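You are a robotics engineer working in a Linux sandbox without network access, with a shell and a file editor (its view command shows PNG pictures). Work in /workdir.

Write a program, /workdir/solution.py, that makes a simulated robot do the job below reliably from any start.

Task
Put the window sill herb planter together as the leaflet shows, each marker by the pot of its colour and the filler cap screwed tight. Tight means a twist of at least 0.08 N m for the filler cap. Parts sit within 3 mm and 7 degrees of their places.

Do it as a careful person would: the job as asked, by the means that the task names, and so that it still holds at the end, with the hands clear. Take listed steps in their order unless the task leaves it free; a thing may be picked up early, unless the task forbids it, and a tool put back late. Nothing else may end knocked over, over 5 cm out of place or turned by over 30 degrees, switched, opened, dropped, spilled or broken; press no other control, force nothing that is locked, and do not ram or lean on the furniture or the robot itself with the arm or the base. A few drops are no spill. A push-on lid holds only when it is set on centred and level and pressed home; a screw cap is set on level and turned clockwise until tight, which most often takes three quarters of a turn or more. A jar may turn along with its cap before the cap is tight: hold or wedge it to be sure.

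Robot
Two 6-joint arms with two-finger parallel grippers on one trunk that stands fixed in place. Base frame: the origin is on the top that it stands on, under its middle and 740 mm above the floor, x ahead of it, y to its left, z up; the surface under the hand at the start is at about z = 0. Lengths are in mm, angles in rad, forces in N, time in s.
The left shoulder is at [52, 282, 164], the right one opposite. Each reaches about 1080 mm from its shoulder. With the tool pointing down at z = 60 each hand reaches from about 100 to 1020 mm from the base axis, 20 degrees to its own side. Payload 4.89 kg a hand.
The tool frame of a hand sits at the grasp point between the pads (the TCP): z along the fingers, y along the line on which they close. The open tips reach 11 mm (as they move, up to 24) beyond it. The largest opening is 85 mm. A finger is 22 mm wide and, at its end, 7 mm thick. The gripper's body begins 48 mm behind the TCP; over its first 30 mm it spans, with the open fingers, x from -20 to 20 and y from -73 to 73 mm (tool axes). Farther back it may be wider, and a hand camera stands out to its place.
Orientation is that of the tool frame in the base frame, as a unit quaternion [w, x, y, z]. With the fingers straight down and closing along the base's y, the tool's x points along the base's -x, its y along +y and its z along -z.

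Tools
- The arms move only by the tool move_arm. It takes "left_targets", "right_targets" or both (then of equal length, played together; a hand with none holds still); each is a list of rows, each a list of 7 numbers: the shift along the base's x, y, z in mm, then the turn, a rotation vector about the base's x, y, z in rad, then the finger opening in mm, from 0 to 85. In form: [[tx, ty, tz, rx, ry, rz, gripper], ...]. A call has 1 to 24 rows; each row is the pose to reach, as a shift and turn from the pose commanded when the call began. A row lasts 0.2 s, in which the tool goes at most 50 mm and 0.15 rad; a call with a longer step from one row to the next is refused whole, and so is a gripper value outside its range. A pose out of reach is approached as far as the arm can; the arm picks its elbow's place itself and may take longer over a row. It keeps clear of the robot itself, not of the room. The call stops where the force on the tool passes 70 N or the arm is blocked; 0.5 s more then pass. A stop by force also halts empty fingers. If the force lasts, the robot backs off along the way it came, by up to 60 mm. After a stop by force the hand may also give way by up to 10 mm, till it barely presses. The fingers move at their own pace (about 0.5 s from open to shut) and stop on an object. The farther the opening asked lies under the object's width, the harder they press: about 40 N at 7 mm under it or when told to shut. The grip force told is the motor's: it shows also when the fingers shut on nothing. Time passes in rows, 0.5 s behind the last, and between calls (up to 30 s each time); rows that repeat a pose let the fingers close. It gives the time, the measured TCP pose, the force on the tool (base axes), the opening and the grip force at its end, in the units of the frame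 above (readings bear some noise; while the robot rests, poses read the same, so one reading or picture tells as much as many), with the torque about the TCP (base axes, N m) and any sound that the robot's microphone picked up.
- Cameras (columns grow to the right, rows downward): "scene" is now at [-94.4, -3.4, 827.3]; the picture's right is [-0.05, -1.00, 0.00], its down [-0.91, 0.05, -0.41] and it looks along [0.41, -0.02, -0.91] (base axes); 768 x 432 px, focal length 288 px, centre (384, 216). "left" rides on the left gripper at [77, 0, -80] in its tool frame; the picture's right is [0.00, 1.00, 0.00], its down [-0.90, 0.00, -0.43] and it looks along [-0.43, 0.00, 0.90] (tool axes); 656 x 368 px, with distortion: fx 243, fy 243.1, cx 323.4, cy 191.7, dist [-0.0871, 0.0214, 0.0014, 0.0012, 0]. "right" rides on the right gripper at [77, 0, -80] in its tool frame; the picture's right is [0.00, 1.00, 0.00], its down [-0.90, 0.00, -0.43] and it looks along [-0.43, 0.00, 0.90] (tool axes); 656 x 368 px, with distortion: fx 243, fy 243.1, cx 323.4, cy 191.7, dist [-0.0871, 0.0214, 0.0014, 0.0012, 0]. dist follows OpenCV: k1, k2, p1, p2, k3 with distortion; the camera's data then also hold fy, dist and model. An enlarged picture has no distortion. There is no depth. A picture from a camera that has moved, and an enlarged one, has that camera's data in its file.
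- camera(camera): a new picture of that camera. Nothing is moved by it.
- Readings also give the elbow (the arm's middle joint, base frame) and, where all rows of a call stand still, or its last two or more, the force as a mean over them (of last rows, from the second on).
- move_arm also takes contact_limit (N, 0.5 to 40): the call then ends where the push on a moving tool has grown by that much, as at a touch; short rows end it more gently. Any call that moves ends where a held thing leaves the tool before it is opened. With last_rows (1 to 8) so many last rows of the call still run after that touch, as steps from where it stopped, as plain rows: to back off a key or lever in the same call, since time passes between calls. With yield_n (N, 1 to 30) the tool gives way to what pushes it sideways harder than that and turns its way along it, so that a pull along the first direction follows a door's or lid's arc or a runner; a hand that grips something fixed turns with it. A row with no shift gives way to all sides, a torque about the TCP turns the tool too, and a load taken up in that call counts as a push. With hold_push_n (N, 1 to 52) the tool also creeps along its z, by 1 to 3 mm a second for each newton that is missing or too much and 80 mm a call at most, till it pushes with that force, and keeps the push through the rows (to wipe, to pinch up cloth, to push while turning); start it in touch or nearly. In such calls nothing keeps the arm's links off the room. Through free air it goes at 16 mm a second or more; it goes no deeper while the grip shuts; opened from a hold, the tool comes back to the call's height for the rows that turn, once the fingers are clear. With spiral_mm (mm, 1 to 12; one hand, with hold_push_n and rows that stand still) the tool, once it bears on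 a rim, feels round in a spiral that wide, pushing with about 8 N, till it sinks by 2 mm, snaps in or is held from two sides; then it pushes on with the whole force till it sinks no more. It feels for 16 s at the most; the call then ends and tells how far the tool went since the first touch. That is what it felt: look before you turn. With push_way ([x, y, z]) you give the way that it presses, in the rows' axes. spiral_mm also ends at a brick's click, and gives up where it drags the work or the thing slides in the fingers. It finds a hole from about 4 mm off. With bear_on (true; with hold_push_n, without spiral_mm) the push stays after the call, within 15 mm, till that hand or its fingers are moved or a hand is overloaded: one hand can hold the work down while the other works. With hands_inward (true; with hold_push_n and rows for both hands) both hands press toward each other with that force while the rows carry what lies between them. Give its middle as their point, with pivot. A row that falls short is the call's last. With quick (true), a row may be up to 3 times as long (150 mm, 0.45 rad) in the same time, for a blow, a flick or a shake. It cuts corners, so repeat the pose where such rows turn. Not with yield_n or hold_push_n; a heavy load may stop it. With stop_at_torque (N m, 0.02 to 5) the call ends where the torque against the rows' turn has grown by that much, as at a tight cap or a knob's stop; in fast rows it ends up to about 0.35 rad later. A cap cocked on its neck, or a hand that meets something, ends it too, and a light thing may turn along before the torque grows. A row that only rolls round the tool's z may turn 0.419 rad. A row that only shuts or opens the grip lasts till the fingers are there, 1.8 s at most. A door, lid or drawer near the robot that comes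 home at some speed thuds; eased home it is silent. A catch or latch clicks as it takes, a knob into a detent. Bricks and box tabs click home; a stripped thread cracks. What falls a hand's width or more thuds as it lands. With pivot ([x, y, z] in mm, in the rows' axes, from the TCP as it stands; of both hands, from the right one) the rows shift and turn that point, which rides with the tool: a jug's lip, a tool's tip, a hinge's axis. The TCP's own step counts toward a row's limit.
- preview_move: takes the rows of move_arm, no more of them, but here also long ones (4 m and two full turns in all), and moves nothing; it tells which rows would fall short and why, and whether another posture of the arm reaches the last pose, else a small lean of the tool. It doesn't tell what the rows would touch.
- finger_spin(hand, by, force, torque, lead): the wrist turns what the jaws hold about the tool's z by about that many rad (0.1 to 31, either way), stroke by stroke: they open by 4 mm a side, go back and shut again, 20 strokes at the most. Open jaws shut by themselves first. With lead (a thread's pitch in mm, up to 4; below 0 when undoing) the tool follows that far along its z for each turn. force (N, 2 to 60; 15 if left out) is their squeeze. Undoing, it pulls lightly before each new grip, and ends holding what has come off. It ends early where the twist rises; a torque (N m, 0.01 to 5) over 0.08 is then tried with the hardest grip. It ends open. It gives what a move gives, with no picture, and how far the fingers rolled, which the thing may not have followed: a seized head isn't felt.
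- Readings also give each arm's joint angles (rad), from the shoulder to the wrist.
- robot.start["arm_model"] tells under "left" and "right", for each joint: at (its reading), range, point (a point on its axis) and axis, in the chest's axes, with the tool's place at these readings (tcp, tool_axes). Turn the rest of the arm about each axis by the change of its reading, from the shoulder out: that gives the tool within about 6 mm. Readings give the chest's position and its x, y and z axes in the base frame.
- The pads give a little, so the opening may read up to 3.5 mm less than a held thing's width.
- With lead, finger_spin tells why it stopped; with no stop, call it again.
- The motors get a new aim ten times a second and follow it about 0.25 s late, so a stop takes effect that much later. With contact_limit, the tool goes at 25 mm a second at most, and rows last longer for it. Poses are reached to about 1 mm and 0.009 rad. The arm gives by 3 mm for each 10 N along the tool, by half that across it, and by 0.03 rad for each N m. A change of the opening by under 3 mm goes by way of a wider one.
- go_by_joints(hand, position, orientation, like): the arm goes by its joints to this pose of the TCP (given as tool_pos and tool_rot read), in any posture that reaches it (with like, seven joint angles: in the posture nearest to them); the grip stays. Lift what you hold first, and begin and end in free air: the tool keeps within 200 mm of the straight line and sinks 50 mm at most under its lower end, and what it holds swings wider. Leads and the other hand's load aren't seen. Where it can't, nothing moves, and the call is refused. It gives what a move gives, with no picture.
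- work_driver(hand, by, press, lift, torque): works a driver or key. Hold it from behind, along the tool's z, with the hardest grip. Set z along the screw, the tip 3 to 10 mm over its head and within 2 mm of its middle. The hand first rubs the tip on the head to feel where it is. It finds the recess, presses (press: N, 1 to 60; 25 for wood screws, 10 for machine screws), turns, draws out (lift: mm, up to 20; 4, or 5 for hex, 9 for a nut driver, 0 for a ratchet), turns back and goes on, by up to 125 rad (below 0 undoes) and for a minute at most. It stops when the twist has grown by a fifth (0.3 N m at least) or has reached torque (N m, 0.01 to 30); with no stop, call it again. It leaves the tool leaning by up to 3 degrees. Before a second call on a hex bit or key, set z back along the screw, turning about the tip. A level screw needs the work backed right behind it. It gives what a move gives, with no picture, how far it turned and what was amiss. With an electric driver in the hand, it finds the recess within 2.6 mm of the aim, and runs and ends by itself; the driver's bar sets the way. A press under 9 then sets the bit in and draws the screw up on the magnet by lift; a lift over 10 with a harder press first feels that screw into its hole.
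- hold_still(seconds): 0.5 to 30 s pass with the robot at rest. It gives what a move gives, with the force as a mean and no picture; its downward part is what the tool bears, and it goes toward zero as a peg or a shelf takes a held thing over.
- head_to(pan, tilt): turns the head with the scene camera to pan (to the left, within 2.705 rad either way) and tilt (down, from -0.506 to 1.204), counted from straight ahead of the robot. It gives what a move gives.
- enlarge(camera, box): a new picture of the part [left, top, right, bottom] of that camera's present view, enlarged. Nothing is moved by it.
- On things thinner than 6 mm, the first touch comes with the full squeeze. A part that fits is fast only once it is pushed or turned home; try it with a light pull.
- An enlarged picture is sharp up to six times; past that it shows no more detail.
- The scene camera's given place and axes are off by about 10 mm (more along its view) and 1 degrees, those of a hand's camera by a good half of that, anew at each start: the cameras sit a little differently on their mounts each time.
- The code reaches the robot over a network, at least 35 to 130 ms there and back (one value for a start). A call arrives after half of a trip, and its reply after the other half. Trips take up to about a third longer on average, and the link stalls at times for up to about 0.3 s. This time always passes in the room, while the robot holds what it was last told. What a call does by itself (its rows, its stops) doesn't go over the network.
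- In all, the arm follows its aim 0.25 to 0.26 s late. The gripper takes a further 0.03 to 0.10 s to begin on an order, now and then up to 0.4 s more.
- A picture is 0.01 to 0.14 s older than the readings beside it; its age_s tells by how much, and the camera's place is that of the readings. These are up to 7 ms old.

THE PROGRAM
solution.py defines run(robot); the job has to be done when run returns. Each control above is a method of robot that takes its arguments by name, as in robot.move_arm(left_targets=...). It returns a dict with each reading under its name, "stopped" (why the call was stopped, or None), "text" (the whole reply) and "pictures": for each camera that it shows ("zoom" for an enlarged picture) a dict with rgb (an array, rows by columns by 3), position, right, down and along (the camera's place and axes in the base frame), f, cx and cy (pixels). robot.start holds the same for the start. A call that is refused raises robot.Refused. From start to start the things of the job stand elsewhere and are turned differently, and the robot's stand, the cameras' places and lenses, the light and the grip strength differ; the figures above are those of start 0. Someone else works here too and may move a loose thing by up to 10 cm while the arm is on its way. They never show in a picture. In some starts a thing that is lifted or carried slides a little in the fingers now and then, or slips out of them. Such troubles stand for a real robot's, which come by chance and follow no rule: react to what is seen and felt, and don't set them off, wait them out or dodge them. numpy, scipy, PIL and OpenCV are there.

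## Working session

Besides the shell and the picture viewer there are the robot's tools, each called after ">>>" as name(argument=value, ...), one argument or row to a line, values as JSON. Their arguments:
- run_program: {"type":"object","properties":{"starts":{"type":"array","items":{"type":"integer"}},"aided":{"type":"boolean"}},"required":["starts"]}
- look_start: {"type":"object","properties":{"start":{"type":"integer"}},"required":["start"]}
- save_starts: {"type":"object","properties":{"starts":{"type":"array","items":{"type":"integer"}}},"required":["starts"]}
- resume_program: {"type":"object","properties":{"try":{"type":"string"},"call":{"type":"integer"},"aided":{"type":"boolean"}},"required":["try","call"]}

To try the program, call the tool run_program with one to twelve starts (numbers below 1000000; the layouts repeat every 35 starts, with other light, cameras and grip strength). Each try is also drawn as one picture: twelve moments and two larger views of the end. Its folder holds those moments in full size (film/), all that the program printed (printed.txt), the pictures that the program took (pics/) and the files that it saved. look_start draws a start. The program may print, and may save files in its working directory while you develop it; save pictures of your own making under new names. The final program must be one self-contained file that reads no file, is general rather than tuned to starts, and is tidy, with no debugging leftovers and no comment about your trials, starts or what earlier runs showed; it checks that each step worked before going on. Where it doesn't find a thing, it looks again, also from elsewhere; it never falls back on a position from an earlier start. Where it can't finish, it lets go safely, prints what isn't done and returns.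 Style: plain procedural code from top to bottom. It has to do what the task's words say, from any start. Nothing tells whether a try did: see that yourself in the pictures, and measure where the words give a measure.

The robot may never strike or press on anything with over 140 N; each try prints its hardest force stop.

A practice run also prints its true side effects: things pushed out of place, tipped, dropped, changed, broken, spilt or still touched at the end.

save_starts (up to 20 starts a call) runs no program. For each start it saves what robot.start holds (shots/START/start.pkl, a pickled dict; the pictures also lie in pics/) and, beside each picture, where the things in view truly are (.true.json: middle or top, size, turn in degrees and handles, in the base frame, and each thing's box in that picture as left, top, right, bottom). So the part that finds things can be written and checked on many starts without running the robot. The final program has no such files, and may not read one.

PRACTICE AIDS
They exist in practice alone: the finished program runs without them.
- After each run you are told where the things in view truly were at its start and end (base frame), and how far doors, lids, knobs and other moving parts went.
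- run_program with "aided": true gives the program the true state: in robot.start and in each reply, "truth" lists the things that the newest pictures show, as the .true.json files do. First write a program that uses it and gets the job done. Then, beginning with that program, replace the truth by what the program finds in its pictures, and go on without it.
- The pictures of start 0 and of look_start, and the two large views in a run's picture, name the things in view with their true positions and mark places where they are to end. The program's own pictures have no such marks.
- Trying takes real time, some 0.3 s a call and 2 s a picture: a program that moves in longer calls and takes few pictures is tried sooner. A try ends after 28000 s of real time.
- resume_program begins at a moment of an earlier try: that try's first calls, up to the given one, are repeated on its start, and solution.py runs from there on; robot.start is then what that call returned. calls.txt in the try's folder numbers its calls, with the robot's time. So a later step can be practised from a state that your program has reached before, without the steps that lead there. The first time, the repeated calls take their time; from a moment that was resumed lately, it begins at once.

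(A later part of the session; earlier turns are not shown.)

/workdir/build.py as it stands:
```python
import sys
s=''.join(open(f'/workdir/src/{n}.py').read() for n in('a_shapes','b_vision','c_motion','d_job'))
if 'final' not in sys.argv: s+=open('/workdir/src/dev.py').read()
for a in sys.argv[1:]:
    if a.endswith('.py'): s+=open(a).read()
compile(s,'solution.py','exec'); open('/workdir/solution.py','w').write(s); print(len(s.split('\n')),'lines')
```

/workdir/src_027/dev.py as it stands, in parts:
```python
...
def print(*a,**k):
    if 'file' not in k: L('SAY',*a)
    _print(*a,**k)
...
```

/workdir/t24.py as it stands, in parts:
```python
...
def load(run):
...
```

>>> run_program(
  starts=[20,21,22,23,24],
)

```text
start 20: the program ran to its end; ended at 738 s after 614 calls; force stops 0; side effects: none; picture: runs/028_start20/film.png
truly, at the start (base frame, mm): planter trough middle [415.0, -37.0, 33.0], turned -85.0 degrees; planter lid middle [165.0, 4.0, 13.0], turned 109.0 degrees; wick cup middle [511.0, 380.0, 30.0], turned -50.0 degrees; basil pot middle [152.0, 294.0, 51.0], turned -82.0 degrees; basil marker middle [379.0, -333.0, 30.0], turned -87.0 degrees; wick cup middle [325.0, 283.0, 30.0], turned -9.0 degrees; sage pot middle [429.0, 166.0, 51.0], turned 165.0 degrees; sage marker middle [381.0, -388.0, 30.0], turned -87.0 degrees; wick cup middle [417.0, 335.0, 30.0], turned -34.0 degrees; chives pot middle [316.0, 166.0, 54.0], turned -80.0 degrees; chives marker middle [376.0, -278.0, 30.0], turned -87.0 degrees; gauge tube middle [437.0, -295.0, 49.0], turned -87.0 degrees; float stick middle [440.0, -365.0, 56.0], turned -87.0 degrees; filler cap middle [185.0, -269.0, 8.0], turned 97.0 degrees; door panel middle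 [296.0, 497.0, 74.0], turned -90.0 degrees; leaflet middle [601.0, 6.0, 133.0], turned -91.0 degrees
truly, at the end (base frame, mm): planter trough middle [415.0, -37.0, 33.0], turned -85.0 degrees; planter lid middle [415.0, -37.0, 72.0], turned -85.0 degrees; wick cup middle [428.0, -82.0, 57.0], turned -86.0 degrees; basil marker middle [379.0, -333.0, 30.0], turned -87.0 degrees; wick cup middle [416.0, 70.0, 57.0], turned -54.0 degrees; sage pot middle [429.0, 166.0, 51.0], turned 165.0 degrees; sage marker middle [381.0, -388.0, 30.0], turned -87.0 degrees; wick cup middle [422.0, -7.0, 57.0], turned -93.0 degrees; chives pot middle [316.0, 166.0, 54.0], turned -80.0 degrees; chives marker middle [376.0, -278.0, 30.0], turned -87.0 degrees; gauge tube middle [449.0, -147.0, 60.0], turned -39.0 degrees; float stick middle [448.0, -147.0, 72.0], turned -76.0 degrees; filler cap middle [406.0, -151.0, 80.0], turned 58.0 degrees; door panel middle [296.0, 497.0, 74.0], turned -90.0 degrees; name plate middle [221.0, 497.0, 33.0], turned -90.0 degrees; panel holder middle [261.0, 497.0, 14.0], turned -90.0 degrees
cup: the cup is no longer where it was seen
basil pot: the basil pot is no longer where it was seen
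basil pot: the basil pot is no longer where it was seen
basil pot: the basil pot is no longer where it was seen
basil pot: the basil pot is no longer where it was seen
basil pot: the basil pot is no longer where it was seen
basil pot: the left hand was stopped: stopped in row 19 (left hand): the arm was blocked (arm near the robot's body); the commanded pose is now the measured one
basil pot: the basil pot is no longer where it was seen
basil pot: the basil pot is no longer where it was seen
basil pot: the basil pot is no longer where it was seen
Not done: putting in the basil pot
Not done: putting in the sage pot
Not done: putting in the chives pot
Not done: putting in the chives marker
Not done: putting in the sage marker
Not done: putting in the basil marker

start 21: the program ran to its end; ended at 532 s after 465 calls; force stops 0; side effects: none; picture: runs/028_start21/film.png
truly, at the start (base frame, mm): planter trough middle [418.0, -35.0, 33.0], turned -91.0 degrees; planter lid middle [208.0, -82.0, 13.0], turned 56.0 degrees; wick cup middle [222.0, 207.0, 30.0], turned -138.0 degrees; basil pot middle [523.0, 360.0, 51.0], turned 80.0 degrees; basil marker middle [402.0, -330.0, 30.0], turned -83.0 degrees; wick cup middle [405.0, 353.0, 30.0], turned 158.0 degrees; sage pot middle [383.0, 174.0, 51.0], turned 168.0 degrees; sage marker middle [408.0, -385.0, 30.0], turned -83.0 degrees; wick cup middle [289.0, 374.0, 30.0], turned 172.0 degrees; chives pot middle [307.0, 215.0, 54.0], turned 92.0 degrees; chives marker middle [396.0, -276.0, 30.0], turned -83.0 degrees; gauge tube middle [458.0, -289.0, 49.0], turned -83.0 degrees; float stick middle [466.0, -358.0, 56.0], turned -83.0 degrees; filler cap middle [304.0, -359.0, 8.0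], turned 10.0 degrees; leaflet middle [622.0, -14.0, 133.0], turned -93.0 degrees; parts holder middle [432.0, -327.0, 14.0], turned -83.0 degrees
truly, at the end (base frame, mm): planter trough middle [418.0, -35.0, 33.0], turned -91.0 degrees; planter lid middle [417.0, -35.0, 72.0], turned -91.0 degrees; wick cup middle [427.0, -5.0, 57.0], turned -157.0 degrees; basil pot middle [430.0, 70.0, 87.0], turned 72.0 degrees; basil marker middle [385.0, 72.0, 74.0], turned -91.0 degrees; wick cup middle [427.0, -81.0, 57.0], turned 126.0 degrees; sage pot middle [427.0, -4.0, 87.0], turned -172.0 degrees; sage marker middle [384.0, -5.0, 74.0], turned -90.0 degrees; wick cup middle [430.0, 71.0, 57.0], turned 19.0 degrees; chives pot middle [427.0, -81.0, 90.0], turned 55.0 degrees; chives marker middle [382.0, -81.0, 74.0], turned -91.0 degrees; gauge tube middle [441.0, -149.0, 60.0], turned -57.0 degrees; float stick middle [441.0, -149.0, 72.0], turned -78.0 degrees; filler cap middle [397.0, -148.0, 80.0], turned 29.0 degrees; door panel middle [296.0, 497.0, 74.0], turned -90.0 degrees; panel holder middle [261.0, 497.0, 14.0], turned -90.0 degrees
The planter is put together.

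start 22: the program ran to its end; ended at 665 s after 552 calls; force stops 0; side effects: none; picture: runs/028_start22/film.png
truly, at the start (base frame, mm): planter trough middle [407.0, -34.0, 33.0], turned -80.0 degrees; planter lid middle [222.0, -52.0, 13.0], turned 102.0 degrees; wick cup middle [537.0, 289.0, 30.0], turned 134.0 degrees; basil pot middle [438.0, 448.0, 51.0], turned -6.0 degrees; basil marker middle [351.0, -303.0, 30.0], turned -84.0 degrees; wick cup middle [49.0, 256.0, 30.0], turned 99.0 degrees; sage pot middle [375.0, 189.0, 51.0], turned -20.0 degrees; sage marker middle [356.0, -358.0, 30.0], turned -84.0 degrees; wick cup middle [231.0, 204.0, 30.0], turned 31.0 degrees; chives pot middle [349.0, 304.0, 54.0], turned 131.0 degrees; chives marker middle [345.0, -248.0, 30.0], turned -84.0 degrees; gauge tube middle [407.0, -262.0, 49.0], turned -84.0 degrees; float stick middle [414.0, -332.0, 56.0], turned -84.0 degrees; filler cap middle [71.0, -202.0, 8.0], turned -176.0 degrees; leaflet middle [602.0, -7.0, 133.0], turned -92.0 degrees; door panel middle [296.0, 497.0, 74.0], turned -90.0 degrees
truly, at the end (base frame, mm): planter trough middle [408.0, -34.0, 33.0], turned -80.0 degrees; planter lid middle [407.0, -34.0, 72.0], turned -80.0 degrees; wick cup middle [412.0, -3.0, 57.0], turned 100.0 degrees; basil pot middle [398.0, 72.0, 87.0], turned -29.0 degrees; basil marker middle [355.0, 65.0, 74.0], turned -80.0 degrees; wick cup middle [398.0, 72.0, 57.0], turned 159.0 degrees; sage pot middle [412.0, -3.0, 87.0], turned -26.0 degrees; sage marker middle [368.0, -10.0, 74.0], turned -80.0 degrees; wick cup middle [425.0, -77.0, 57.0], turned -13.0 degrees; chives pot middle [425.0, -77.0, 90.0], turned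 88.0 degrees; chives marker middle [381.0, -85.0, 74.0], turned -80.0 degrees; gauge tube middle [451.0, -140.0, 60.0], turned -99.0 degrees; float stick middle [451.0, -140.0, 72.0], turned -74.0 degrees; filler cap middle [409.0, -148.0, 80.0], turned -118.0 degrees; door panel middle [296.0, 497.0, 74.0], turned -90.0 degrees; panel holder middle [261.0, 497.0, 14.0], turned -90.0 degrees
lid: the lid left the fingers
cup: the cup left the fingers
The planter is put together.

start 23: the program ran to its end; ended at 527 s after 438 calls; force stops 0; side effects: none; picture: runs/028_start23/film.png
truly, at the start (base frame, mm): planter trough middle [407.0, -35.0, 33.0], turned -91.0 degrees; planter lid middle [148.0, -12.0, 13.0], turned -84.0 degrees; wick cup middle [431.0, 333.0, 30.0], turned 20.0 degrees; basil pot middle [250.0, 345.0, 51.0], turned 108.0 degrees; basil marker middle [363.0, -318.0, 30.0], turned -100.0 degrees; wick cup middle [517.0, 341.0, 30.0], turned 135.0 degrees; sage pot middle [471.0, 163.0, 51.0], turned 161.0 degrees; sage marker middle [353.0, -372.0, 30.0], turned -100.0 degrees; wick cup middle [37.0, 233.0, 30.0], turned -175.0 degrees; chives pot middle [272.0, 196.0, 54.0], turned -148.0 degrees; chives marker middle [372.0, -264.0, 30.0], turned -100.0 degrees; gauge tube middle [428.0, -294.0, 49.0], turned -100.0 degrees; float stick middle [416.0, -363.0, 56.0], turned -100.0 degrees; filler cap middle [254.0, -234.0, 8.0], turned -93.0 degrees; leaflet middle [577.0, -107.0, 133.0], turned -90.0 degrees; parts holder middle [392.0, -323.0, 14.0], turned -100.0 degrees
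truly, at the end (base frame, mm): planter trough middle [407.0, -35.0, 33.0], turned -91.0 degrees; planter lid middle [407.0, -35.0, 72.0], turned -91.0 degrees; wick cup middle [418.0, -6.0, 57.0], turned -31.0 degrees; basil pot middle [420.0, 71.0, 87.0], turned 171.0 degrees; basil marker middle [376.0, 72.0, 74.0], turned -91.0 degrees; wick cup middle [417.0, -82.0, 57.0], turned 70.0 degrees; sage pot middle [419.0, -6.0, 87.0], turned 86.0 degrees; sage marker middle [374.0, -5.0, 74.0], turned -91.0 degrees; wick cup middle [420.0, 71.0, 57.0], turned -32.0 degrees; chives pot middle [417.0, -81.0, 90.0], turned -178.0 degrees; chives marker middle [372.0, -80.0, 74.0], turned -92.0 degrees; gauge tube middle [431.0, -148.0, 60.0], turned -136.0 degrees; float stick middle [431.0, -148.0, 72.0], turned -95.0 degrees; filler cap middle [387.0, -148.0, 80.0], turned -105.0 degrees; door panel middle [296.0, 497.0, 74.0], turned -90.0 degrees; name plate middle [221.0, 497.0, 33.0], turned -90.0 degrees
The planter is put together.

start 24: the program ran to its end; ended at 502 s after 432 calls; force stops 0; side effects: none; picture: runs/028_start24/film.png
truly, at the start (base frame, mm): planter trough middle [357.0, 3.0, 33.0], turned -82.0 degrees; planter lid middle [160.0, -90.0, 13.0], turned -111.0 degrees; wick cup middle [201.0, 328.0, 30.0], turned 0.0 degrees; basil pot middle [359.0, 372.0, 51.0], turned -125.0 degrees; basil marker middle [367.0, -326.0, 30.0], turned -85.0 degrees; wick cup middle [551.0, 304.0, 30.0], turned 135.0 degrees; sage pot middle [487.0, 201.0, 51.0], turned 131.0 degrees; sage marker middle [371.0, -380.0, 30.0], turned -85.0 degrees; wick cup middle [260.0, 230.0, 30.0], turned -22.0 degrees; chives pot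 middle [340.0, 251.0, 54.0], turned -161.0 degrees; chives marker middle [362.0, -271.0, 30.0], turned -85.0 degrees; gauge tube middle [424.0, -286.0, 49.0], turned -85.0 degrees; float stick middle [430.0, -355.0, 56.0], turned -85.0 degrees; filler cap middle [284.0, -390.0, 8.0], turned 22.0 degrees; leaflet middle [579.0, -78.0, 133.0], turned -92.0 degrees; parts holder middle [397.0, -323.0, 14.0], turned -85.0 degrees
truly, at the end (base frame, mm): planter trough middle [357.0, 3.0, 33.0], turned -82.0 degrees; planter lid middle [356.0, 4.0, 72.0], turned -82.0 degrees; wick cup middle [362.0, 35.0, 57.0], turned 86.0 degrees; basil pot middle [353.0, 110.0, 87.0], turned -120.0 degrees; basil marker middle [309.0, 104.0, 74.0], turned -82.0 degrees; wick cup middle [372.0, -41.0, 57.0], turned 112.0 degrees; sage pot middle [363.0, 34.0, 87.0], turned 108.0 degrees; sage marker middle [319.0, 29.0, 74.0], turned -82.0 degrees; wick cup middle [352.0, 110.0, 57.0], turned -48.0 degrees; chives pot middle [373.0, -41.0, 90.0], turned 163.0 degrees; chives marker middle [329.0, -46.0, 74.0], turned -82.0 degrees; gauge tube middle [396.0, -105.0, 60.0], turned -37.0 degrees; float stick middle [396.0, -105.0, 72.0], turned -72.0 degrees; filler cap middle [353.0, -111.0, 80.0], turned 55.0 degrees; door panel middle [296.0, 497.0, 74.0], turned -90.0 degrees; panel holder middle [261.0, 497.0, 14.0], turned -90.0 degrees
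The planter is put together.
```

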